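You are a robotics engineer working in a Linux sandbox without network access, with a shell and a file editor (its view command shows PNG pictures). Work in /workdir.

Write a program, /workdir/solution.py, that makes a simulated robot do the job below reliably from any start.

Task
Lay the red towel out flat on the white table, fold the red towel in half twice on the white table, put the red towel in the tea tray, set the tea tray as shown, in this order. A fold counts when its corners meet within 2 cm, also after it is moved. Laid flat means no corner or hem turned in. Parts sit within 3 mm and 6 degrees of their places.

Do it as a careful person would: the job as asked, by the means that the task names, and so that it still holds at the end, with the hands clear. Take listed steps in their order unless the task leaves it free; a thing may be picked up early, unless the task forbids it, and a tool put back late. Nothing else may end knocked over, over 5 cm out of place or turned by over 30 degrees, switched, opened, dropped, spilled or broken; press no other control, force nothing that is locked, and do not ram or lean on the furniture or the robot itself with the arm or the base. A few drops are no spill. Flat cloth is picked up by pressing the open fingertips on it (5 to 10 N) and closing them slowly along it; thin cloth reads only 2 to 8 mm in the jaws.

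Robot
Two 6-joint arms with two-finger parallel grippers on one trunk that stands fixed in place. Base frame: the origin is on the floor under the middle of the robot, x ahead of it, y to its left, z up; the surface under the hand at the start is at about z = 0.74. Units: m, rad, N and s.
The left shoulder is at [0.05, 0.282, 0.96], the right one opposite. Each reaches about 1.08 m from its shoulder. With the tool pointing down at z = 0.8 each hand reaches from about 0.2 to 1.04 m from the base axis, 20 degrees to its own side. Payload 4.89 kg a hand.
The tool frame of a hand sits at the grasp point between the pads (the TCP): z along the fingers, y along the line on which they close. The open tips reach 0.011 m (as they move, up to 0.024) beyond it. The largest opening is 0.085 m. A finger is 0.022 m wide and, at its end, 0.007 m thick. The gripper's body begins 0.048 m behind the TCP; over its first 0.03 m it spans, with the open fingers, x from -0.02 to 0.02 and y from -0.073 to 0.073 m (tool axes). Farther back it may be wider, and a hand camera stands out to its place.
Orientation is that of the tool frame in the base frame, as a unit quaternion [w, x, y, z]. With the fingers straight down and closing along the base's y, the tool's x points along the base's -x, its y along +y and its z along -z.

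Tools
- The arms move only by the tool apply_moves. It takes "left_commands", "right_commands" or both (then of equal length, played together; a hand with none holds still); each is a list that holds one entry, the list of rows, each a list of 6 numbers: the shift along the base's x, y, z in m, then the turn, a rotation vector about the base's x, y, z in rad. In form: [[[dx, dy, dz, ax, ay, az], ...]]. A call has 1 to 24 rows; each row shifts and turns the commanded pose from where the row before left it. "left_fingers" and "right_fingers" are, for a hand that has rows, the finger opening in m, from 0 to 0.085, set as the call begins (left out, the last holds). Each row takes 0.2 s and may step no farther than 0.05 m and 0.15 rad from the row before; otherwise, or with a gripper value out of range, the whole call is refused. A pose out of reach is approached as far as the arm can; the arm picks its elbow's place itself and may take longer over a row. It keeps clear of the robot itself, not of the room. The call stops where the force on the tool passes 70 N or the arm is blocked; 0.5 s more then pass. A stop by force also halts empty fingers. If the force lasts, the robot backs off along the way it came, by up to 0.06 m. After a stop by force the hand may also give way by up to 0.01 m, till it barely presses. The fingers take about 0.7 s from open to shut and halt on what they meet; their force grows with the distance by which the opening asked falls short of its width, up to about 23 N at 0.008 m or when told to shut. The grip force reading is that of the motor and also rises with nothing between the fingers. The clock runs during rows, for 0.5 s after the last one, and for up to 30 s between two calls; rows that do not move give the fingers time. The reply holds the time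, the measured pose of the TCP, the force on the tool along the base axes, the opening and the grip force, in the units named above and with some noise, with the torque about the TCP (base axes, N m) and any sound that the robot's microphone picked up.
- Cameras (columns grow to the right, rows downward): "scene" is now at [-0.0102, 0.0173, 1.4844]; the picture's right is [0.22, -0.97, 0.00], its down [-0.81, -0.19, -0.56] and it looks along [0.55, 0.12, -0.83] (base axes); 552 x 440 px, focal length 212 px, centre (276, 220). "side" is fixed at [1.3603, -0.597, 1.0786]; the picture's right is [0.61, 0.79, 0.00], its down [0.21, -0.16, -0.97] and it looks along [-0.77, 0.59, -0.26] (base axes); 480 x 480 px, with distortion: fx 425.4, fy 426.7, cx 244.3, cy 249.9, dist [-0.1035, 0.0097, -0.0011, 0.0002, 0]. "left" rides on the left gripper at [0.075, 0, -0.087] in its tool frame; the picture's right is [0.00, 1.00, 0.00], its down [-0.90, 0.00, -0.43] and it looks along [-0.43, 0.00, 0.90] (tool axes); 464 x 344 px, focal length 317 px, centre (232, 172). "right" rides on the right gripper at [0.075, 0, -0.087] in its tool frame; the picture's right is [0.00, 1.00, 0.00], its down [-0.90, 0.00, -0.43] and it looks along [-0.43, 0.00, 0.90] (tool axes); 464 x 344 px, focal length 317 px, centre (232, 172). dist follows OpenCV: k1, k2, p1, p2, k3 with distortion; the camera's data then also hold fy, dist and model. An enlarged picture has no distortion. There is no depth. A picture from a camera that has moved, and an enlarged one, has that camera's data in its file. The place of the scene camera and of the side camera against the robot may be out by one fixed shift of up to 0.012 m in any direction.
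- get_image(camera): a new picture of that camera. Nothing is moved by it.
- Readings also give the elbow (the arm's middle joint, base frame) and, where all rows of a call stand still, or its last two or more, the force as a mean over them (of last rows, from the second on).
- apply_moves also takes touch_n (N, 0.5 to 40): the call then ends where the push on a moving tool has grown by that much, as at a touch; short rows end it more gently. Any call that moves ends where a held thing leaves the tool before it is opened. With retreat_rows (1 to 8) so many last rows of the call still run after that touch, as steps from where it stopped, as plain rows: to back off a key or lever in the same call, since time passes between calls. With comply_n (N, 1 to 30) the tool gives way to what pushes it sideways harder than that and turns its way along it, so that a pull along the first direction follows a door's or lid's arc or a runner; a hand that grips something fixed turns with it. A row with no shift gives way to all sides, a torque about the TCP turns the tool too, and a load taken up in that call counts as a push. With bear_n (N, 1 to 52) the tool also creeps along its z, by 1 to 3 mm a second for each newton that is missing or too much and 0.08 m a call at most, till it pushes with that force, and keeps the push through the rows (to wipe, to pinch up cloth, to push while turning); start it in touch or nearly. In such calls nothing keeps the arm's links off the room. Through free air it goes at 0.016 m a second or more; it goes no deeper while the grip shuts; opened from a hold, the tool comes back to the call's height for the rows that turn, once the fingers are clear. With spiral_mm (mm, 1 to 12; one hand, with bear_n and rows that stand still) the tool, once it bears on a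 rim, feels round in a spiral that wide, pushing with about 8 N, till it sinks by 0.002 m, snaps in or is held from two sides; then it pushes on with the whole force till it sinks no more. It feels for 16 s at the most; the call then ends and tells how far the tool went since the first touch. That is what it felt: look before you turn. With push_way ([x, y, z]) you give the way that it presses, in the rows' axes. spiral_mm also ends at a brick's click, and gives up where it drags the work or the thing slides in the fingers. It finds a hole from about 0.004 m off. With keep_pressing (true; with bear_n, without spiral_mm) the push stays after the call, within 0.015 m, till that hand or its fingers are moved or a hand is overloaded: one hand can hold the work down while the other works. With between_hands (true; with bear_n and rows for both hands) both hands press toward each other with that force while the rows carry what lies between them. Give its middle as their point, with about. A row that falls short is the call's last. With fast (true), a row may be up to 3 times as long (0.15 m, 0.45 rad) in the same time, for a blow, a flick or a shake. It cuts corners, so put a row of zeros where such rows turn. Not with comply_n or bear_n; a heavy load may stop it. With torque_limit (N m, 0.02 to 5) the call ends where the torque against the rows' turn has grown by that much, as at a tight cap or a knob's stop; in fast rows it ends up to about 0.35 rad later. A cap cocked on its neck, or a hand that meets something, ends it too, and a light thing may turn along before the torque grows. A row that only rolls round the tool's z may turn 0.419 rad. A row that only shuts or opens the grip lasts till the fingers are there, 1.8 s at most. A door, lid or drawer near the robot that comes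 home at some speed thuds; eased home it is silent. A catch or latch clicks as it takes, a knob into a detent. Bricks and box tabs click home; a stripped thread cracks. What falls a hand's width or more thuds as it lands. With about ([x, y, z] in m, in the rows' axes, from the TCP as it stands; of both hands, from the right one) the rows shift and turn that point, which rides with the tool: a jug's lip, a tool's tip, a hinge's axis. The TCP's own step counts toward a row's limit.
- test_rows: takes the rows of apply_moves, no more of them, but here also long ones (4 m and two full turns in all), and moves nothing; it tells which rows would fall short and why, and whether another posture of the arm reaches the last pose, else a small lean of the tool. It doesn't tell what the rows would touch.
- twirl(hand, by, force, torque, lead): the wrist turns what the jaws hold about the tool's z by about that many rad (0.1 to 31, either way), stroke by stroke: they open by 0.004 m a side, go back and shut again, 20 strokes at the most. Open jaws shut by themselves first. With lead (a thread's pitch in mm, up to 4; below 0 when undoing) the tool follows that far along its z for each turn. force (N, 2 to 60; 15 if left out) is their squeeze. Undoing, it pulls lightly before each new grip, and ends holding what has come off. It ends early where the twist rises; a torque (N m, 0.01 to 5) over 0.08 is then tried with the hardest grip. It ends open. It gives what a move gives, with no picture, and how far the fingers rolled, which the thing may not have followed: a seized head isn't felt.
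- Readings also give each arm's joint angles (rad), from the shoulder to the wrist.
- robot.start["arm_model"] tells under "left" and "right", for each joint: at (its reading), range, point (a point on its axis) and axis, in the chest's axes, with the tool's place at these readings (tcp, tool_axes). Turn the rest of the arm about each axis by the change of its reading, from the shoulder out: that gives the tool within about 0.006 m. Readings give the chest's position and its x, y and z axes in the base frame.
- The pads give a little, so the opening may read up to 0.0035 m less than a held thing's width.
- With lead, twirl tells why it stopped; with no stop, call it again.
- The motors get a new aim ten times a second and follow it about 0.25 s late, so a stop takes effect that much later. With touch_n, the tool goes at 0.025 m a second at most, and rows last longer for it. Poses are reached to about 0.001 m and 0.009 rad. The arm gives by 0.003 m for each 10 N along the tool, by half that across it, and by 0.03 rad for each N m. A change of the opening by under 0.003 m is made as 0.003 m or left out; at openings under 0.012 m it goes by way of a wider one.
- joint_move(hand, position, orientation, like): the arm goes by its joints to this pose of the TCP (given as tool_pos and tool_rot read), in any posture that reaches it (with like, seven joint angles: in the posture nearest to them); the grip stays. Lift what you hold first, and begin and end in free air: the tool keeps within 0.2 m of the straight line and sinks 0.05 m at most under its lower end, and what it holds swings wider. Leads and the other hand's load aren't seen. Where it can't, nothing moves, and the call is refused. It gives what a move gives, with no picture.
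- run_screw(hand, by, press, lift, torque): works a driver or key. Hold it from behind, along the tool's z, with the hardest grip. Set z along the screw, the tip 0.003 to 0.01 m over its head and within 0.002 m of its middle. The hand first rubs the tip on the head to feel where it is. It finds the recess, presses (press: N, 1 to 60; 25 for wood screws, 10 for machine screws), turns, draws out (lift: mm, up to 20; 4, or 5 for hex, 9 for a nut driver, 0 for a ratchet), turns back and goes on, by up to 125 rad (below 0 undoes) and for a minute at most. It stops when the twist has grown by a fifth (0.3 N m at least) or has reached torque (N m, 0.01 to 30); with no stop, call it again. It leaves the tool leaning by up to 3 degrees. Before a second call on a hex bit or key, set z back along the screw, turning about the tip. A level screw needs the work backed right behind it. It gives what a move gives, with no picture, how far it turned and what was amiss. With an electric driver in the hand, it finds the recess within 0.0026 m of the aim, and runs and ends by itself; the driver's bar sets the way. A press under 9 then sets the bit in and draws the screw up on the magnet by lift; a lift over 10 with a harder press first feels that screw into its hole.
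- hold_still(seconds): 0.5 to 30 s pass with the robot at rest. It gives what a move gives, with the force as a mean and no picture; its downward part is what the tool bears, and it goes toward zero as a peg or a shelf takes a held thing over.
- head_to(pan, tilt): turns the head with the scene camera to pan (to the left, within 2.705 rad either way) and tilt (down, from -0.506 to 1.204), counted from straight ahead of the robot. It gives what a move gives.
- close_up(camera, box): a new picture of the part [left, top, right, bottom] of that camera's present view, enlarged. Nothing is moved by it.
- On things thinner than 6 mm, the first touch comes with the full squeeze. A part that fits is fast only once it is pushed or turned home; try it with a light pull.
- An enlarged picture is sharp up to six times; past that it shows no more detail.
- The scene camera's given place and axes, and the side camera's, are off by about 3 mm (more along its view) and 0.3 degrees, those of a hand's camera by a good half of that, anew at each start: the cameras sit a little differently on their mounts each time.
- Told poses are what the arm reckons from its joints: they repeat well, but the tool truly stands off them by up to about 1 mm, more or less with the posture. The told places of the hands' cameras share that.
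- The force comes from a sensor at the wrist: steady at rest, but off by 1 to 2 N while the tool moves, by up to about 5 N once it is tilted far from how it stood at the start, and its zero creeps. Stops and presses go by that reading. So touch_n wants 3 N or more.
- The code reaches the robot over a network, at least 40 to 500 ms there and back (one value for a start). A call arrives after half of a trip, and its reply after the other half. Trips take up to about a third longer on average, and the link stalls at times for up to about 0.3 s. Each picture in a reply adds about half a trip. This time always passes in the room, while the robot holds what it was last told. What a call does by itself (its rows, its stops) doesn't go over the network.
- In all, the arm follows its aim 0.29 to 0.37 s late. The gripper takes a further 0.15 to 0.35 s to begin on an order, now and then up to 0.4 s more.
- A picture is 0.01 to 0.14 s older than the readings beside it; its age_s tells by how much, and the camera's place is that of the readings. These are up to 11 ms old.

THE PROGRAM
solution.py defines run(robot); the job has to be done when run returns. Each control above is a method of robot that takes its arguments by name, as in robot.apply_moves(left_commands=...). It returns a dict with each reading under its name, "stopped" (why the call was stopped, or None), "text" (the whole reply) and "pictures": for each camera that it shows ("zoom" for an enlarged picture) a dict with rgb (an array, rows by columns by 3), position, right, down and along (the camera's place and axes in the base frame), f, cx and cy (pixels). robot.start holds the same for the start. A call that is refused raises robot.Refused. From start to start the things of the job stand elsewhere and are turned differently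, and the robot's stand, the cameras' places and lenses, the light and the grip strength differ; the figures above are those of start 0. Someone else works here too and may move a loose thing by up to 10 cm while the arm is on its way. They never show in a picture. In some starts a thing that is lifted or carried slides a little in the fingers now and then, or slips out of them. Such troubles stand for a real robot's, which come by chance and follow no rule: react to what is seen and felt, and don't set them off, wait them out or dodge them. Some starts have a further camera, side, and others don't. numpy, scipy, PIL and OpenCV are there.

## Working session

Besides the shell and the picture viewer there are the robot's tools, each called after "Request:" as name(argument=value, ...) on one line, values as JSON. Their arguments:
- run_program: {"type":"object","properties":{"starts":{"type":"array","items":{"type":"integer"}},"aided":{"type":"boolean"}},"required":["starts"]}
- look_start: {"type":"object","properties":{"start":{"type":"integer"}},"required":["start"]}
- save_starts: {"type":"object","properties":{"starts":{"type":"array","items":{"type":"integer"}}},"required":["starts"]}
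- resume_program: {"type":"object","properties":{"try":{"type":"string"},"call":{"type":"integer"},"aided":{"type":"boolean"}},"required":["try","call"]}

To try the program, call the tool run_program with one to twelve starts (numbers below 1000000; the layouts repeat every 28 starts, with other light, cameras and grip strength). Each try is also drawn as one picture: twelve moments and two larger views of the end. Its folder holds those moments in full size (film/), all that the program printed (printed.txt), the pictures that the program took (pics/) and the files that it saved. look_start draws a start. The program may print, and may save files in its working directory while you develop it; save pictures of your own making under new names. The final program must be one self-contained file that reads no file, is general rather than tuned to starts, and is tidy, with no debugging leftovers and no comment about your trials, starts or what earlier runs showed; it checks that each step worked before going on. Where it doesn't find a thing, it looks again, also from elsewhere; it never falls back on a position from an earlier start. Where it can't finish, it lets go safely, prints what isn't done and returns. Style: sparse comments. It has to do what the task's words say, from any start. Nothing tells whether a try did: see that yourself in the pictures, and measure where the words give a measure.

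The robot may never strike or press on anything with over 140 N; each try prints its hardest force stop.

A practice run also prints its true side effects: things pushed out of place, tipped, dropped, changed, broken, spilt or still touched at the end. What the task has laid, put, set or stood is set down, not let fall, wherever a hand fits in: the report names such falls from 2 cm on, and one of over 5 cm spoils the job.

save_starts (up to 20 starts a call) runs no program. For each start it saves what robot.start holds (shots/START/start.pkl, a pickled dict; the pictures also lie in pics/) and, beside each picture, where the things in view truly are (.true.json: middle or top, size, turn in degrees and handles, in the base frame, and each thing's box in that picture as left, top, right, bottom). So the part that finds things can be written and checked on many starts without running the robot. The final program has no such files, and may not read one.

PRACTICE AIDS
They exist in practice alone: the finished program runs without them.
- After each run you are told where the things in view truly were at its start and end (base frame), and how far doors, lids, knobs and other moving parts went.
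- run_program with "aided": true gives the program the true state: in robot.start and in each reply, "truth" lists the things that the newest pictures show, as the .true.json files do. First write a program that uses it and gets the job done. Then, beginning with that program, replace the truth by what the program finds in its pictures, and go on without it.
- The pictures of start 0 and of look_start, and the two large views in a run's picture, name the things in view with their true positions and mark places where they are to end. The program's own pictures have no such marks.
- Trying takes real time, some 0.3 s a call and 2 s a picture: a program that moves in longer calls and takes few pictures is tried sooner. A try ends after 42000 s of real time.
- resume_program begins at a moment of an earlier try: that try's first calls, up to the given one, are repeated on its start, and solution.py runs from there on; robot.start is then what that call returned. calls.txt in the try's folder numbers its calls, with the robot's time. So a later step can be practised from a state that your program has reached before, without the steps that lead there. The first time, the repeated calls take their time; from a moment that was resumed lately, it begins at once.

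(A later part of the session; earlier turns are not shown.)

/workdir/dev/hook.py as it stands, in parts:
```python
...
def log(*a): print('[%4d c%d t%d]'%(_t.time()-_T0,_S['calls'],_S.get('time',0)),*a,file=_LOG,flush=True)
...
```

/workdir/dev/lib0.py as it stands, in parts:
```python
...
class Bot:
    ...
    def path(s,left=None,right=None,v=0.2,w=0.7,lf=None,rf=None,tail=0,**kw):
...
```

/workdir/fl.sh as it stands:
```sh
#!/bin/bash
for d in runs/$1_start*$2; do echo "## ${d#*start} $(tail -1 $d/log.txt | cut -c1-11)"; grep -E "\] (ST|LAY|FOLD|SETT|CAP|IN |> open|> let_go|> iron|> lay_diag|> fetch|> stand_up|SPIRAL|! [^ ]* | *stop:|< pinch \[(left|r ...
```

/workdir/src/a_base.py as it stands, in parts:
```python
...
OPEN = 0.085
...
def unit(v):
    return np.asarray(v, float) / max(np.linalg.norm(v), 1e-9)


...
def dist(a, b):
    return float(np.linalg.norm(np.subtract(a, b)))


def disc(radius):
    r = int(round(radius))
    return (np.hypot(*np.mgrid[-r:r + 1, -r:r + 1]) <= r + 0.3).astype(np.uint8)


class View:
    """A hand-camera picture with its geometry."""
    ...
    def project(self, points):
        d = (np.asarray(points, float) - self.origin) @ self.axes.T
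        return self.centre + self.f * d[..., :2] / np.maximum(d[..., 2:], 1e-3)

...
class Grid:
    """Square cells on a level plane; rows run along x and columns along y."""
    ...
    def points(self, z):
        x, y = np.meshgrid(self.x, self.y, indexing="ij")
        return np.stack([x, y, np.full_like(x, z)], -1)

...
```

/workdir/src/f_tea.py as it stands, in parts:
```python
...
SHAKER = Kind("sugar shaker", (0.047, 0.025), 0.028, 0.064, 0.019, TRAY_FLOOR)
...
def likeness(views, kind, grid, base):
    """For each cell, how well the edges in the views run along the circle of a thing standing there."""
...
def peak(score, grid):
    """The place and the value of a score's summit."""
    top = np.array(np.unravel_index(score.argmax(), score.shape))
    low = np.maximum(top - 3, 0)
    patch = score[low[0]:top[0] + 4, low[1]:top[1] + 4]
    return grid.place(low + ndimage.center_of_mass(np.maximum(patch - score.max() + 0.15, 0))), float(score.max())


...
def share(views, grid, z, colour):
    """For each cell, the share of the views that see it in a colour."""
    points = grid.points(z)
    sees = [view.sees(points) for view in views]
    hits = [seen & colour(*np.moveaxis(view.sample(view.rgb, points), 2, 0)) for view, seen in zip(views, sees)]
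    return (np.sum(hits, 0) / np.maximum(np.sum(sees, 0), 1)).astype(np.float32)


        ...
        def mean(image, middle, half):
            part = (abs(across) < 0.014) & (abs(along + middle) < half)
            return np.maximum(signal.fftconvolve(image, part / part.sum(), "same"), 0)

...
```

```bash
cd /workdir; ./fl.sh 078 | sed 's/|c[0-9]* ! sight/|!s/g' | cut -c1-420; grep -E "low look|pin sugar|TEA|! " runs/078_start153/log.txt | tail -12 | cut -c1-200
```

```text
## 148 [1663 c320 
c2 > let_go|c4 > open_out|pr|p|pl|c27 > lay_diagonal -1 -0.7854|c33 far|pl|c45 > let_go| [273,449,296,445] [1,2,3,4] in [1,3,0,0] z [1,1,1,1] d [251,447,307,453] G
c50 near|c67 > let_go| [314,452,316,455] [2,3,1,2] in [0,0,0,0] z [1,1,1,1] d [313,452,313,459] FLAT
c87 FOLD1 [155,456,157,452] [2,3,5,2] t751 D 454 458 3 3 457 455|c114 FOLD2 [160,227,162,229] [6,1,1,7] t754 D 2 6 1 2 5 4|c132 SETTLED [158,229,166,231] [6,2,3,9] t753 D 5 13 7 2 7 12|c164 IN [229,152,229,162] [9,3,4,8] t761 D 5 12 5 2 7 10|c242 spiral|
## 150 [1297 c285 
c2 > let_go|c4 > open_out|pr|pl|c20 > lay_diagonal -1 -0.7854|c26 far|pl|c38 > let_go| [302,438,301,452] [2,11,2,4] in [1,3,0,1] z [1,12,7,1] d [304,425,293,457] G
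c43 near|c60 > let_go| [312,447,311,458] [2,6,1,2] in [1,1,0,1] z [1,13,1,1] d [312,442,309,458] FLAT
c80 FOLD1 [155,456,154,453] [3,1,5,3] t756 D 449 458 2 17 457 450|c100 FOLD2 [150,230,156,231] [1,0,1,5] t756 D 2 10 1 8 9 3|c118 SETTLED [149,229,161,231] [2,2,1,8] t754 D 4 12 8 4 7 7|c144 IN [229,154,230,153] [1,1,1,1] t762 D 4 15 9 6 8 9|
## 151 [1287 c334 
c2 > let_go|c4 > open_out|pr|pl|c20 > lay_diagonal -1 -0.7854|c26 far|pl|c38 > let_go| [305,450,311,454] [4,11,5,1] in [0,0,2,3] z [1,1,1,1] d [305,433,302,455] G
c43 near|c60 > let_go| [311,454,316,459] [3,4,3,2] in [1,0,2,3] z [1,6,1,1] d [312,447,311,456] FLAT
c80 FOLD1 [156,459,158,458] [2,3,7,2] t752 D 449 458 2 9 456 451|c100 FOLD2 [150,228,158,232] [3,0,1,7] t755 D 3 6 3 5 6 4|c118 SETTLED [149,230,164,233] [4,2,3,10] t753 D 1 8 5 3 4 6|c144 IN [229,154,230,152] [2,1,2,9] t762 D 2 11 6 4 5 7|!s the tea glass is not where it was 0.18|c275 ! pick the tea glass is not where it was|c275 ! bring the tea glass is not where it was|
## 152 [1494 c338 
c2 > let_go|c4 > open_out|pr|pl|c20 > lay_diagonal -1 -0.7854|c26 far|pl|c38 > let_go| [315,412,293,455] [10,8,2,12] in [2,2,0,1] z [1,8,6,1] d [304,435,273,458] b
c43 > iron 0|c48 > let_go| [317,422,295,456] [4,6,1,4] in [1,3,1,1] z [1,12,7,1] d [312,437,288,457] G
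c53 near|c71 > let_go| [317,452,314,459] [2,5,2,2] in [2,3,0,1] z [1,11,1,1] d [313,444,314,457] FLAT
c91 FOLD1 [157,459,154,457] [1,3,4,1] t753 D 445 457 2 16 456 447|c111 FOLD2 [158,227,163,229] [5,1,1,2] t754 D 7 6 3 6 4 10|c129 SETTLED [156,227,166,231] [4,3,1,4] t752 D 5 12 8 5 7 7|c155 IN [227,153,231,154] [0,0,3,3] t758 D 3 10 5 5 6 5|c174 > stand_up|c177 ! take_fallen the fallen glass is not where it was|c177 ! stand_up the fallen glass is not where it was|!s the glass holder is not where it was 0.28|c232 ! p
## 153 [1692 c442 
c2 > let_go|c4 > open_out|pr|pl|c20 > lay_diagonal -1 -0.7854|c26 over|pl|c38 > let_go|c40 over|c53 > let_go| [285,429,268,454] [5,1,27,4] in [0,3,0,0] z [2,7,26,3] d [253,431,235,450] G
c58 near|c75 > let_go| [315,447,313,456] [2,3,2,3] in [0,0,0,0] z [1,2,7,7] d [313,450,309,455] FLAT
c95 FOLD1 [151,451,152,454] [2,4,4,3] t752 D 457 453 8 5 452 458|c115 FOLD2 [158,228,150,225] [0,0,3,2] t766 D 7 3 4 4 3 5|c133 SETTLED [153,233,157,227] [1,1,5,2] t758 D 13 3 14 4 12 7|c166 IN [228,152,229,151] [1,1,2,2] t761 D 15 4 11 7 9 6|c285 ! pick the sugar shaker has moved|c285 ! bring the sugar shaker has moved|c307 ! pick the sugar shaker has moved|c307 ! bring the sugar shaker has moved|c329 ! pick the sug
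## 154 [1271 c285 
c2 > let_go|c4 > open_out|pr|pl|c20 > lay_diagonal -1 -0.7854|c26 far|pl|c38 > let_go| [269,445,312,449] [1,8,10,3] in [0,0,0,1] z [1,1,1,1] d [287,426,307,456] G
c43 near|c60 > let_go| [316,450,310,454] [1,5,2,1] in [0,0,0,1] z [1,9,1,1] d [314,448,313,458] FLAT
c80 FOLD1 [157,454,153,450] [3,4,3,3] t752 D 451 458 1 10 457 452|c100 FOLD2 [153,229,149,230] [0,0,1,1] t755 D 6 8 2 5 9 5|c118 SETTLED [151,230,153,230] [1,1,3,0] t752 D 3 8 6 4 4 5|c144 IN [227,153,229,153] [1,1,2,7] t76 D 4 11 5 3 5 9|
## 155 [1413 c285 
c2 > let_go|c4 > open_out|pr|pl|c20 > lay_diagonal -1 -0.7854|c26 far|pl|c38 > let_go| [265,449,311,446] [3,5,7,2] in [0,0,0,0] z [1,1,1,1] d [283,433,309,451] G
c43 near|c60 > let_go| [312,448,310,453] [2,3,2,3] in [0,0,0,0] z [1,4,1,1] d [314,448,313,458] FLAT
c80 FOLD1 [156,454,154,449] [6,3,6,7] t75 D 452 459 3 7 457 454|c100 FOLD2 [150,230,159,229] [4,2,1,6] t755 D 3 6 1 4 6 3|c118 SETTLED [152,230,151,229] [2,1,2,1] t756 D 2 11 7 4 6 8|c144 IN [227,152,228,153] [2,2,1,11] t761 D 2 13 7 4 6 9|
## 156 [1734 c326 
c2 > let_go|c4 > open_out|pr|c18 > let_go|c20 > open_out|pr|c35 > let_go|c37 over|c50 > let_go|c52 over|c65 > let_go| [268,445,261,448] [6,3,2,1] in [1,0,21,1] z [1,2,6,1] d [236,429,222,453] G
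c70 near|c87 > let_go| [314,452,310,456] [2,1,7,2] in [1,0,1,1] z [1,3,6,2] d [314,443,306,455] FLAT
c107 FOLD1 [156,452,155,455] [2,1,6,3] t754 D 444 453 4 9 452 445|c134 FOLD2 [149,227,163,230] [3,2,1,6] t756 D 8 8 4 6 4 11|c152 SETTLED [154,230,161,229] [2,5,2,8] t762 D 9 11 4 14 11 8|c185 IN [229,153,229,151] [1,1,3,3] t768 D 11 17 4 21 16 11|
[1632 c395 t794] ! pick the sugar shaker has moved
[1632 c395 t794] ! bring the sugar shaker has moved
[1651 c410 t815] TEA tray [0.394, -0.092] 0.000 gggs [0.86, 0.85, 0.84, 0.83] tray 0.40 None
[1658 c414 t826] pin sugar shaker (0.5333,0.1107) moved 1.3 yaw -0.0 sc 0.64 err(-0.7,-1.3) z0.740 t0
[1661 c417 t829]    low look 0.64 off 16.2
[1661 c417 t829] ! pick the sugar shaker has moved
[1661 c417 t829] ! bring the sugar shaker has moved
[1680 c432 t850] TEA tray [0.393, -0.092] 0.000 gggs [0.86, 0.85, 0.85, 0.83] tray 0.39 None
[1686 c436 t860] pin sugar shaker (0.5334,0.1106) moved 1.3 yaw -0.0 sc 0.68 err(-0.6,-1.4) z0.740 t0
[1689 c439 t864]    low look 0.63 off 10.4
[1689 c439 t864] ! pick the sugar shaker has moved
[1689 c439 t864] ! bring the sugar shaker has moved
```

```bash
cd /workdir && cat > dev/cs.py <<'E'
import re,sys,glob,numpy as np
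for d in sorted(glob.glob('runs/%s_start*'%sys.argv[1])):
    out=[]
    for l in open(d+'/log.txt'):
        m=re.search(r'\] (FOLD2|SETTLED|IN) ',l)
        if not m: continue
        c=np.array([list(map(int,x)) for x in re.findall(r'\((-?\d+),(-?\d+),(-?\d+)\)',l)])
        if not len(c): continue
        c=c[np.argsort(c[:,2],kind='stable')]; r=c-c[0]
        if m[1]=='IN': r=np.stack([r[:,1],-r[:,0],r[:,2]],1)
        out.append(m[1][:2]+' '+' '.join('%3d,%3d,%2d'%tuple(p) for p in r[1:])+' =%2d'%np.linalg.norm(c[:,None]-c[None],axis=2).max())
    print(d[-3:],' | '.join(out))
E
python3 dev/cs.py 075; python3 dev/cs.py 078; ls runs/078_start153/pics | tail -8; grep -E "c4(3[3-9]) " runs/078_start153/log.txt | cut -c1-150; tail -12 runs/078_start153/calls.txt
```

```text
144 
145 FO   4, -1, 1   0,  2, 2  -1,  1, 6 = 7 | SE  -3,  6, 0  -4,  8, 2  -7,  4, 5 = 9 | IN  -6, 10, 0  -4, 12, 1  -8, 11, 7 =15
146 FO  -5,  3, 1   0, -1, 2  -3,  5, 8 = 9 | SE   2, -8, 0 -12,  2, 1   0,  1,12 =17
147 FO   1, -2, 1  -3,  2, 2  -3,  4, 4 = 7 | SE -13,  0, 0   0,  4, 2   4,  3, 3 =17 | IN   0, 13, 0   3,  5, 1   2, 14, 3 =14
148 FO   1,  0, 1   3,  0, 3   4,  0, 5 = 6 | SE   6,  3, 2  11,  3, 4  12,  1, 5 =13 | IN   3,  5, 1   6,  8, 4   8,  8, 5 =12
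150 FO   1, -1, 1   1, -2, 3   0,  3,10 =10 | SE  -1,  8, 1   1,  6, 5   2,  9, 8 =12 | IN   1,  9, 1   4,  8, 4   3, 14, 7 =15
151 FO   2, -2, 1   0, -3, 3  -1,  1, 6 = 6 | SE   4,  3, 2   5,  3, 3   5,  3, 6 = 8 | IN   3,  6, 1   2,  7, 3   2, 11, 4 =11
152 FO   2, -2, 1   2, -9, 4   3, -3, 5 =10 | SE  -8, -4, 0  -1, -5, 3   2, -2, 7 =12 | IN   3,  4, 1   0,  5, 3   3,  8, 6 =10
153 FO   2,  3, 2  -1,  1, 3  -1,  4, 6 = 7 | SE  -6, 13, 1  -6, 10, 3  -9,  8, 5 =14 | IN  -4, 11, 0  -1,  9, 2  -7, 12, 6 =15
154 FO   1, -2, 1  -5,  0, 2  -5,  3, 6 = 9 | SE   6,  2, 2   3,  4, 2   5,  2, 6 = 8 | IN   3,  5, 1   2,  9, 2   4,  9, 5 =11
155 FO   1, -1, 1  -2,  1, 2  -1,  3, 6 = 6 | SE   6,  4, 1   7,  3, 3   8,  4, 7 =11 | IN   0,  7, 1   1,  9, 2   1, 12, 5 =13
156 FO   3, -6, 0   3,  2, 3   3,  3, 7 =11 | SE -11,  9, 0  -2, 11, 1  -4, 10, 5 =14 | IN  11,  2, 1  10,  3, 5  17,-13, 5 =21
483_right.json
483_right.png
485_right.json
485_right.png
487_right.json
487_right.png
490_right.json
490_right.png
[1684 c434 t858] pin ring (0.4918,0.0043) moved 4.7 yaw 0.0 sc 0.85 
[1686 c436 t860] pin sugar shaker (0.5334,0.1106) moved 1.3 yaw -0.0 sc 0.68 err(-0.6,-1.4) z0.740 t0
[1689 c439 t864]    low look 0.63 off 10.4
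[1689 c439 t864] ! pick the sugar shaker has moved
[1689 c439 t864] ! bring the sugar shaker has moved
431 850.8 s apply_moves
432 851.0 s get_image
433 858.3 s apply_moves
434 858.5 s get_image
435 860.9 s apply_moves
436 861.2 s get_image
437 863.1 s apply_moves
438 864.6 s apply_moves
439 864.9 s get_image
440 866.9 s apply_moves
441 868.2 s apply_moves
442 869.9 s apply_moves
```

```bash
cd /workdir && grep -h -B3 "low look" runs/078_start1*/log.txt | grep -A1 "pin sugar" | grep -v "^--" | cut -d']' -f2- | paste - - | cut -c1-150; python3 - <<'E'
import cv2,numpy as np
a=[cv2.imread('runs/078_start153/pics/%s_right.png'%n) for n in ('487','490')]
cv2.imwrite('v/m1.png',cv2.resize(np.hstack(a),None,fx=1.4,fy=1.4))
E
```

```text
 pin sugar shaker (0.6043,0.1904) moved 2.0 yaw -0.0 sc 0.66 err(-0.7,-0.6) z0.740 t0	    low look 0.65 off 0.2
 pin sugar shaker (0.5120,0.1037) moved 1.1 yaw -0.0 sc 0.76 err(1.0,-1.3) z0.740 t0	    low look 0.68 off 0.4
 pin sugar shaker (0.4611,0.1915) moved 0.8 yaw -0.0 sc 0.63 err(0.1,0.5) z0.740 t0	    low look 0.69 off 0.9
 pin sugar shaker (0.5442,0.1202) moved 1.6 yaw -0.0 sc 0.77 err(0.2,-0.8) z0.740 t0	    low look 0.81 off 1.1
 pin sugar shaker (0.5335,0.1107) moved 1.2 yaw -0.0 sc 0.65 err(-0.5,-1.3) z0.740 t0	    low look 0.64 off 10.5
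 pin sugar shaker (0.5335,0.1107) moved 1.3 yaw -0.0 sc 0.66 err(-0.5,-1.3) z0.740 t0	    low look 0.65 off 10.6
 pin sugar shaker (0.5334,0.1107) moved 1.3 yaw -0.0 sc 0.68 err(-0.6,-1.3) z0.740 t0	    low look 0.64 off 16.6
 pin sugar shaker (0.5335,0.1107) moved 1.3 yaw -0.0 sc 0.65 err(-0.5,-1.3) z0.740 t0	    low look 0.64 off 11.0
 pin sugar shaker (0.5333,0.1105) moved 1.5 yaw -0.0 sc 0.67 err(-0.7,-1.5) z0.740 t0	    low look 0.64 off 10.5
 pin sugar shaker (0.5335,0.1107) moved 1.2 yaw -0.0 sc 0.66 err(-0.5,-1.3) z0.740 t0	    low look 0.65 off 10.3
 pin sugar shaker (0.5333,0.1107) moved 1.3 yaw -0.0 sc 0.64 err(-0.7,-1.3) z0.740 t0	    low look 0.64 off 16.2
 pin sugar shaker (0.5334,0.1106) moved 1.3 yaw -0.0 sc 0.68 err(-0.6,-1.4) z0.740 t0	    low look 0.63 off 10.4
 pin sugar shaker (0.2714,0.1891) moved 0.5 yaw 0.2 sc 0.69 err(-0.6,0.1) z0.740 t0	    low look 0.63 off 0.2
 pin sugar shaker (0.5135,0.1011) moved 3.1 yaw -0.0 sc 0.68 err(-0.5,-0.9) z0.740 t0	    low look 0.68 off 0.1
 pin sugar shaker (0.5271,0.1114) moved 3.0 yaw -0.0 sc 0.71 err(-0.9,-0.6) z0.740 t0	    low look 0.69 off 0.8
```

View /workdir/v/m1.png

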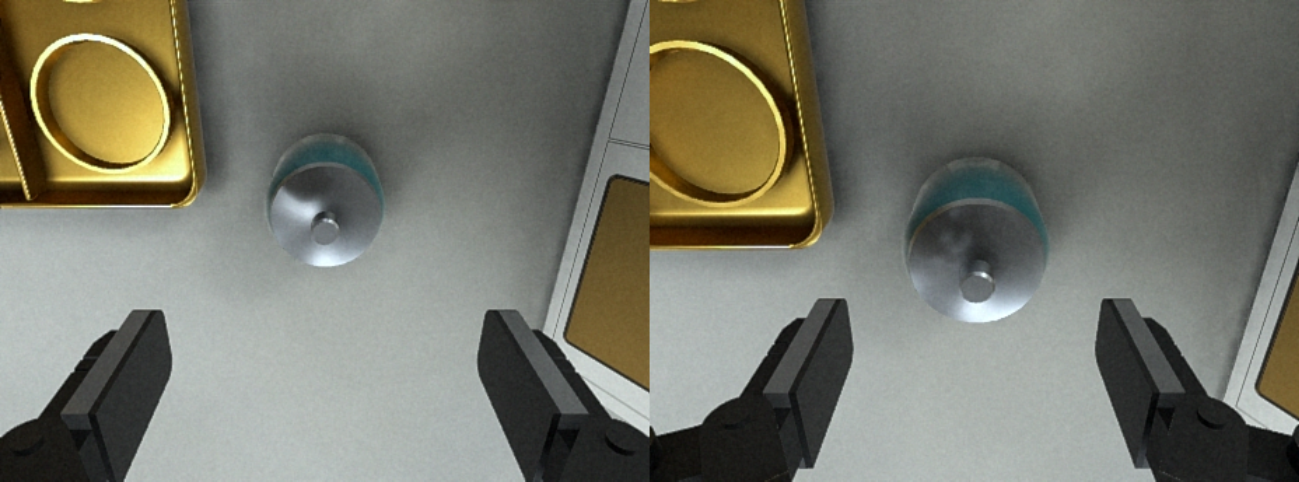

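```bash
cd /workdir && ls runs/078_start153/pics | tail -3; cat runs/078_start153/pics/490_right.json | head -c 500; echo; cat > dev/shk.py <<'E'
import glob,json,re,os,numpy as np,cv2,pickle
exec(open('src/a_base.py').read()+open('src/f_tea.py').read())
def load(f):
    j=json.load(open(f[:-4]+'.json')); j['rgb']=cv2.imread(f)[...,::-1]; return j
S=[]
for d in sorted(glob.glob('runs/*_start*')):
    if not os.path.exists(d+'/log.txt'): continue
    m=re.findall(r'pin sugar shaker \(([-\d.]+),([-\d.]+)\).*err\(([-\d.]+),([-\d.]+)\) z([\d.]+) t0',open(d+'/log.txt').read())
    if not m: continue
    spots={(round(float(x)-float(ex)/1000,3),round(float(y)-float(ey)/1000,3),float(z)) for x,y,ex,ey,z in m}
    n=0
    for f in sorted(glob.glob(d+'/pics/*_right.png')):
        j=json.load(open(f[:-4]+'.json')); p=np.array(j['position']); al=np.array(j['along'])
        if abs(al[2]+0.903)>0.01 or p[2]>1.0: continue
        tip=p[:2]+0.075*unit(al[:2])
        for x,y,z in spots:
            if dist(tip,(x,y))<0.012 and n<5: S.append((f,np.array([x,y]),z,p[2])); n+=1; break
print(len(S)); pickle.dump(S,open('dev/shk.pkl','wb'))
E
python3 dev/shk.py
```

```text
487_right.png
490_right.json
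490_right.png
{"position": [0.4581, 0.1111, 0.9274], "right": [0.0033, 1.0, 0.0034], "down": [0.9036, -0.0044, 0.4284], "along": [0.4284, 0.0016, -0.9036], "f": 317.3, "cx": 232.0, "cy": 172.0, "age_s": 0.036}
70
```

```bash
cd /workdir && cat > dev/shk2.py <<'E'
import glob,json,re,os,numpy as np,cv2,pickle
exec(open('src/a_base.py').read()+open('src/f_tea.py').read())
def load(f):
    j=json.load(open(f[:-4]+'.json')); j['rgb']=cv2.imread(f)[...,::-1]; return j
S=pickle.load(open('dev/shk.pkl','rb'))
V=[(View(load(f),0.07 if cz<0.94 else OPEN),at,z,f) for f,at,z,cz in S]
def sc(v,at,z,c):
    g=Grid(at-0.06,at+0.06,0.001); return likeness([v],SHAKER._replace(circle=c),g,z),g
# recentre by the lid within 3 mm
W=[]
for v,at,z,f in V:
    s,g=sc(v,at,z,SHAKER.circle); p,val=peak(s*(np.linalg.norm(g.points(0)[...,:2]-at,axis=2)<0.004),g)
    if val>0.45: W.append((v,p,z,f))
print(len(W)); pickle.dump([(f,p,z) for v,p,z,f in W],open('dev/shk2.pkl','wb'))
sub=W[::3]
for hs,rs in (((0.060,0.062,0.064,0.066),(0.004,0.005,0.006,0.007)),((0.0,0.002,0.004,0.008),(0.025,0.026,0.027,0.028)),((0.045,0.046,0.047,0.048),(0.024,0.025,0.026))):
    for h in hs: print(h,[round(float(np.mean([sc(v,p,z,(h,r))[0][60,60] for v,p,z,f in sub])),2) for r in rs])
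E
python3 dev/shk2.py
```

```text
69
0.06 [0.13, 0.2, 0.22, 0.13]
0.062 [0.14, 0.22, 0.2, 0.07]
0.064 [0.18, 0.19, 0.12, -0.0]
0.066 [0.16, 0.11, -0.0, -0.08]
0.0 [0.35, 0.42, 0.5, 0.55]
0.002 [0.38, 0.45, 0.54, 0.59]
0.004 [0.41, 0.48, 0.57, 0.62]
0.008 [0.5, 0.54, 0.59, 0.63]
0.045 [0.5, 0.6, 0.62]
0.046 [0.53, 0.62, 0.62]
0.047 [0.56, 0.63, 0.59]
0.048 [0.59, 0.62, 0.56]
```

```bash
cd /workdir && cat > dev/shk3.py <<'E'
import glob,json,re,os,numpy as np,cv2,pickle
exec(open('src/a_base.py').read()+open('src/f_tea.py').read())
def load(f):
    j=json.load(open(f[:-4]+'.json')); j['rgb']=cv2.imread(f)[...,::-1]; return j
W=[(View(load(f),0.075),p,z,f) for f,p,z in pickle.load(open('dev/shk2.pkl','rb'))]
C=[(0.047,0.025),(0.003,0.028),(0.062,0.0055),(0.008,0.028),(0.003,0.029),(0.064,0.005)]
M=[]
for v,p,z,f in W:
    g=Grid(p-0.06,p+0.06,0.001); M.append([likeness([v],SHAKER._replace(circle=c),g,z)[:120,:120] for c in C])
M=np.array(M); R=np.hypot(*np.mgrid[-60:60,-60:60])
for w in ([1,0,0,0,0,0],[1,1,0,0,0,0],[2,1,0,0,0,0],[1,0,0,1,0,0],[1,0,0,0,1,0],[2,1,1,0,0,0],[1,1,1,0,0,0],[2,0,1,0,0,0],[2,1,0,0,0,1],[3,1,1,0,0,0]):
    s=np.einsum('k,nkij->nij',np.array(w)/sum(w),M)
    t=(s*(R<3)).max((1,2)); fa=(s*((R>5)&(R<24))).max((1,2))
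    e=np.array([peak(a*(R<4),Grid((-0.06,-0.06),(0.06,0.06),0.001))[0] for a in s])*1000
    print(w,'true min %.2f mean %.2f  margin min %.2f p10 %.2f mean %.2f'%(t.min(),t.mean(),(t-fa).min(),np.percentile(t-fa,10),(t-fa).mean()),'shift',e.mean(0).round(1),e.std(0).round(1))
E
python3 dev/shk3.py
```

```text
[1, 0, 0, 0, 0, 0] true min 0.49 mean 0.70  margin min -0.38 p10 -0.30 mean 0.06 shift [-0.4 -0.2] [0.8 0.5]
[1, 1, 0, 0, 0, 0] true min 0.52 mean 0.62  margin min -0.03 p10 0.05 mean 0.15 shift [0.2 0.3] [0.5 0.5]
[2, 1, 0, 0, 0, 0] true min 0.55 mean 0.64  margin min -0.06 p10 -0.02 mean 0.14 shift [-0.   0.2] [0.5 0.4]
[1, 0, 0, 1, 0, 0] true min 0.51 mean 0.63  margin min -0.01 p10 0.00 mean 0.13 shift [-0.1  0.3] [0.7 0.5]
[1, 0, 0, 0, 1, 0] true min 0.49 mean 0.61  margin min -0.01 p10 0.03 mean 0.13 shift [0.1 0.2] [0.5 0.4]
[2, 1, 1, 0, 0, 0] true min 0.42 mean 0.57  margin min -0.07 p10 -0.05 mean 0.15 shift [-0.3  0.1] [0.7 0.4]
[1, 1, 1, 0, 0, 0] true min 0.39 mean 0.53  margin min -0.05 p10 -0.02 mean 0.12 shift [-0.1  0.2] [0.6 0.6]
[2, 0, 1, 0, 0, 0] true min 0.34 mean 0.59  margin min -0.27 p10 -0.21 mean 0.11 shift [-0.5 -0.2] [0.8 0.4]
[2, 1, 0, 0, 0, 1] true min 0.39 mean 0.56  margin min -0.08 p10 -0.06 mean 0.14 shift [-0.4  0.1] [0.6 0.4]
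[3, 1, 1, 0, 0, 0] true min 0.43 mean 0.59  margin min -0.11 p10 -0.09 mean 0.16 shift [-0.3  0. ] [0.7 0.4]
```

```bash
cd /workdir && cat > dev/shk3.py <<'E'
import glob,json,re,os,numpy as np,cv2,pickle
exec(open('src/a_base.py').read()+open('src/f_tea.py').read())
def load(f):
    j=json.load(open(f[:-4]+'.json')); j['rgb']=cv2.imread(f)[...,::-1]; return j
W=[(View(load(f),0.075),p,z,f) for f,p,z in pickle.load(open('dev/shk2.pkl','rb'))]
C=[(0.047,0.025),(0.003,0.028)]
M=[];F=[];TS=[]
for v,p,z,f in W:
    g=Grid(p-0.06,p+0.06,0.001); t=share([v],g,z+0.047,teal); TS.append(int(t.sum()))
    if t.sum()<20: continue
    k=disc(22).astype(np.float32)
    M.append([likeness([v],SHAKER._replace(circle=c),g,z)[:120,:120] for c in C]+[cv2.filter2D(t,-1,k/k.sum())[:120,:120]]); F.append(f)
print(len(M),sorted(TS))
M=np.array(M); R=np.hypot(*np.mgrid[-60:60,-60:60])
for w in ([1,0,0],[.5,.5,0],[.67,.33,0],[1,0,-1],[1,0,-2],[1,0,-4],[.67,.33,-1],[.67,.33,-2],[.5,.5,-2]):
    s=np.einsum('k,nkij->nij',np.array(w),M)
    t=(s*(R<3)).max((1,2)); fa=(s*((R>5)&(R<24))).max((1,2))
    e=np.array([peak(a*(R<4),Grid((-0.06,-0.06),(0.06,0.06),0.001))[0] for a in s])*1000
    print(w,'true min %.2f mean %.2f  margin min %.2f p10 %.2f mean %.2f'%(t.min(),t.mean(),(t-fa).min(),np.percentile(t-fa,10),(t-fa).mean()),'shift',e.mean(0).round(1),e.std(0).round(1),F[(t-fa).argmin()][5:])
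E
python3 dev/shk3.py
```

```text
47 [0, 0, 0, 0, 0, 0, 0, 0, 0, 0, 0, 0, 0, 0, 0, 0, 0, 0, 5, 13, 17, 19, 25, 28, 29, 30, 31, 44, 55, 57, 61, 62, 70, 73, 74, 75, 80, 86, 99, 104, 105, 126, 131, 131, 134, 136, 142, 144, 146, 147, 152, 153, 161, 163, 170, 182, 186, 192, 192, 205, 207, 214, 221, 221, 227, 246, 259, 262, 269]
[1, 0, 0] true min 0.62 mean 0.73  margin min -0.02 p10 0.07 mean 0.17 shift [0. 0.] [0.1 0.1] 078_start153/pics/353_right.png
[0.5, 0.5, 0] true min 0.52 mean 0.60  margin min 0.10 p10 0.14 mean 0.18 shift [0.2 0. ] [0.2 0.2] 061_start122/pics/231_right.png
[0.67, 0.33, 0] true min 0.56 mean 0.64  margin min 0.09 p10 0.14 mean 0.19 shift [0.1 0. ] [0.2 0.1] 078_start153/pics/353_right.png
[1, 0, -1] true min 0.62 mean 0.73  margin min 0.11 p10 0.18 mean 0.25 shift [0. 0.] [0.1 0.1] 078_start153/pics/353_right.png
[1, 0, -2] true min 0.62 mean 0.73  margin min 0.19 p10 0.24 mean 0.31 shift [0. 0.] [0.1 0.1] 061_start122/pics/231_right.png
[1, 0, -4] true min 0.62 mean 0.73  margin min 0.23 p10 0.26 mean 0.38 shift [0. 0.] [0.1 0.1] 061_start122/pics/231_right.png
[0.67, 0.33, -1] true min 0.56 mean 0.64  margin min 0.14 p10 0.19 mean 0.24 shift [0.1 0. ] [0.2 0.1] 061_start122/pics/231_right.png
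[0.67, 0.33, -2] true min 0.56 mean 0.64  margin min 0.17 p10 0.20 mean 0.27 shift [0.1 0. ] [0.2 0.1] 061_start122/pics/231_right.png
[0.5, 0.5, -2] true min 0.52 mean 0.60  margin min 0.14 p10 0.15 mean 0.22 shift [0.2 0. ] [0.2 0.2] 060_start117/pics/153_right.png
```

```bash
cd /workdir && grep -E "TEA|fallen|stand_up" runs/078_start152/log.txt | cut -c1-200; grep -h TEA runs/078_start1*/log.txt | cut -d']' -f3- | cut -c1-110; grep -h "^.*down" runs/078_start15[0-2]/log.txt | cut -d']' -f2- | cut -c1-100 | head -9
```

```text
[1084 c142 t350] TEA tray [0.394, -0.142] 0.000 gggshhh [0.85, 0.84, 0.83, 0.79, 0.86, 0.83, 0.8] tray 0.49 None
[1221 c168 t411] TEA tray [0.389, -0.142] -0.020 gggshhh [0.84, 0.83, 0.83, 0.79, 0.88, 0.83, 0.81] tray 0.46 [[0.488, -0.244], 0.05841]
[1234 c174 t432] > stand_up
[1234 c174 t432] > take_fallen [0.488, -0.244] 0.05841
[1240 c177 t440] ! take_fallen the fallen glass is not where it was
[1240 c177 t440] ! stand_up the fallen glass is not where it was
[1261 c193 t466] TEA tray [0.388, -0.142] -0.020 gggshhh [0.85, 0.83, 0.81, 0.79, 0.86, 0.84, 0.84] tray 0.45 None
[1346 c248 t568] TEA tray [0.389, -0.142] -0.020 gggshhh [0.83, 0.83, 0.82, 0.78, 0.92, 0.91, 0.87] tray 0.45 None
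[1494 c338 t736] TEA tray [0.389, -0.142] -0.020 gggs [0.84, 0.83, 0.81, 0.7] tray 0.42 None
 0.000 gggshhh [0.85, 0.84, 0.78, 0.82, 0.88, 0.87, 0.83] tray 0.54 None
 -0.010 gggshhh [0.85, 0.85, 0.79, 0.81, 0.87, 0.85, 0.84] tray 0.49 None
 -0.010 gggs [0.85, 0.83, 0.82, 0.89] tray 0.50 None
 0.000 gggshhh [0.87, 0.86, 0.85, 0.82, 0.91, 0.87, 0.79] tray 0.46 None
 0.000 gggshhh [0.87, 0.86, 0.85, 0.83, 0.91, 0.87, 0.79] tray 0.46 None
 0.000 gggs [0.88, 0.86, 0.85, 0.91] tray 0.42 None
 0.000 gggshhh [0.83, 0.83, 0.82, 0.69, 0.92, 0.85, 0.84] tray 0.60 None
 0.000 gggshhh [0.84, 0.82, 0.81, 0.66, 0.92, 0.85, 0.83] tray 0.58 None
 0.000 gggsh [0.82, 0.81, 0.79, 0.75, 0.92] tray 0.55 None
 0.000 gggs [0.83, 0.81, 0.81, 0.87] tray 0.55 None
 0.000 gggshhh [0.85, 0.84, 0.83, 0.79, 0.86, 0.83, 0.8] tray 0.49 None
 -0.020 gggshhh [0.84, 0.83, 0.83, 0.79, 0.88, 0.83, 0.81] tray 0.46 [[0.488, -0.244], 0.05841]
 -0.020 gggshhh [0.85, 0.83, 0.81, 0.79, 0.86, 0.84, 0.84] tray 0.45 None
 -0.020 gggshhh [0.83, 0.83, 0.82, 0.78, 0.92, 0.91, 0.87] tray 0.45 None
 -0.020 gggs [0.84, 0.83, 0.81, 0.7] tray 0.42 None
 0.000 gggshhh [0.86, 0.86, 0.81, 0.82, 0.86, 0.82, 0.76] tray 0.57 None
 0.000 gggshhh [0.85, 0.84, 0.83, 0.82, 0.86, 0.82, 0.78] tray 0.43 None
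 0.000 gggs [0.86, 0.85, 0.84, 0.83] tray 0.41 None
 0.000 gggs [0.86, 0.86, 0.85, 0.83] tray 0.41 None
 0.000 gggs [0.86, 0.85, 0.85, 0.84] tray 0.40 None
 0.000 gggs [0.86, 0.85, 0.85, 0.83] tray 0.41 None
 0.000 gggs [0.86, 0.85, 0.85, 0.84] tray 0.43 None
 0.000 gggs [0.86, 0.85, 0.84, 0.83] tray 0.40 None
 0.000 gggs [0.86, 0.85, 0.85, 0.83] tray 0.39 None
 0.000 gggshhh [0.87, 0.86, 0.84, 0.73, 0.86, 0.82, 0.77] tray 0.48 None
 0.000 gggshhh [0.87, 0.86, 0.83, 0.77, 0.89, 0.83, 0.76] tray 0.46 None
 -0.010 gggs [0.88, 0.87, 0.86, 0.92] tray 0.45 None
 -0.010 gggshhh [0.86, 0.84, 0.82, 0.83, 0.88, 0.86, 0.82] tray 0.55 None
 0.000 gggshhh [0.87, 0.84, 0.83, 0.82, 0.89, 0.85, 0.82] tray 0.50 None
 -0.010 gggs [0.87, 0.87, 0.85, 0.9] tray 0.51 None
 0.000 gggshhh [0.84, 0.82, 0.79, 0.79, 0.88, 0.85, 0.78] tray 0.48 None
 0.000 gggshhh [0.85, 0.82, 0.79, 0.8, 0.87, 0.84, 0.77] tray 0.41 None
 0.000 gggs [0.86, 0.82, 0.82, 0.86] tray 0.39 None
 down True lack 0.2 off [0.5, 0.1] F [0.0, -0.2, 1.3] w 0.0468 g 39.2
 down True lack 0.5 off [-0.1, 0.9] F [0.4, 0.1, 1.4] w 0.0476 g 38.5
 down True lack 0.1 off [-0.0, 0.5] F [-0.4, 0.1, 1.9] w 0.0476 g 38.2
 down True lack -0.2 off [-0.2, -0.8] F [-0.4, 0.1, 1.7] w 0.0473 g 36.1
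 down True lack 0.7 off [0.2, -0.1] F [-0.1, 0.6, 1.8] w 0.0493 g 38.4
 down True lack 0.1 off [0.0, 0.7] F [-0.1, 0.3, 1.6] w 0.0479 g 38.6
 down True lack 0.1 off [-0.1, -0.4] F [0.0, 0.1, 1.0] w 0.0552 g 38.9
 down True lack 0.0 off [-0.2, 0.6] F [0.4, -0.5, 0.6] w 0.0476 g 23.5
 down True lack -0.1 off [0.5, -0.2] F [0.5, 0.2, 0.4] w 0.0473 g 23.9
```

```bash
cd /workdir && python3 - <<'E'
import glob,json,re,os,numpy as np,cv2
exec(open('src/a_base.py').read())
def load(f):
    j=json.load(open(f[:-4]+'.json')); j['rgb']=cv2.imread(f)[...,::-1]; return j
ims=[]
for s in (150,152,154,151):
    d='runs/078_start%d'%s; row=[]
    L=[l for l in open(d+'/log.txt') if '< inspect' in l]
    for l in (L[0],L[-1]):
        c=int(re.search(r' c(\d+) ',l)[1]); cs=np.array(eval(re.search(r'TRUE (\[\[.*?\]\])',l)[1])); p=cs[np.argmax(cs[:,0]-cs[:,1])]
        fs=sorted(glob.glob(d+'/pics/*_right.png'))
        best=None
        k=[f for f in fs if abs(json.load(open(f[:-4]+'.json'))['position'][2]-1.13)<0.04 and json.load(open(f[:-4]+'.json'))['position'][1]<-0.05 and abs(json.load(open(f[:-4]+'.json'))['right'][0])>0.8]
        f=k[0] if l is L[0] else k[len(L)-1]
        v=View(load(f)); u=v.project(np.array([p]))[0].astype(int)
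        im=cv2.copyMakeBorder(cv2.imread(f),60,60,60,60,0)[u[1]+20:u[1]+100,u[0]+20:u[0]+100]
        row.append(cv2.resize(im,(280,280),interpolation=cv2.INTER_CUBIC))
    ims.append(np.vstack(row))
cv2.imwrite('v/m1.png',np.hstack(ims))
E
```

```text
(no output)
```

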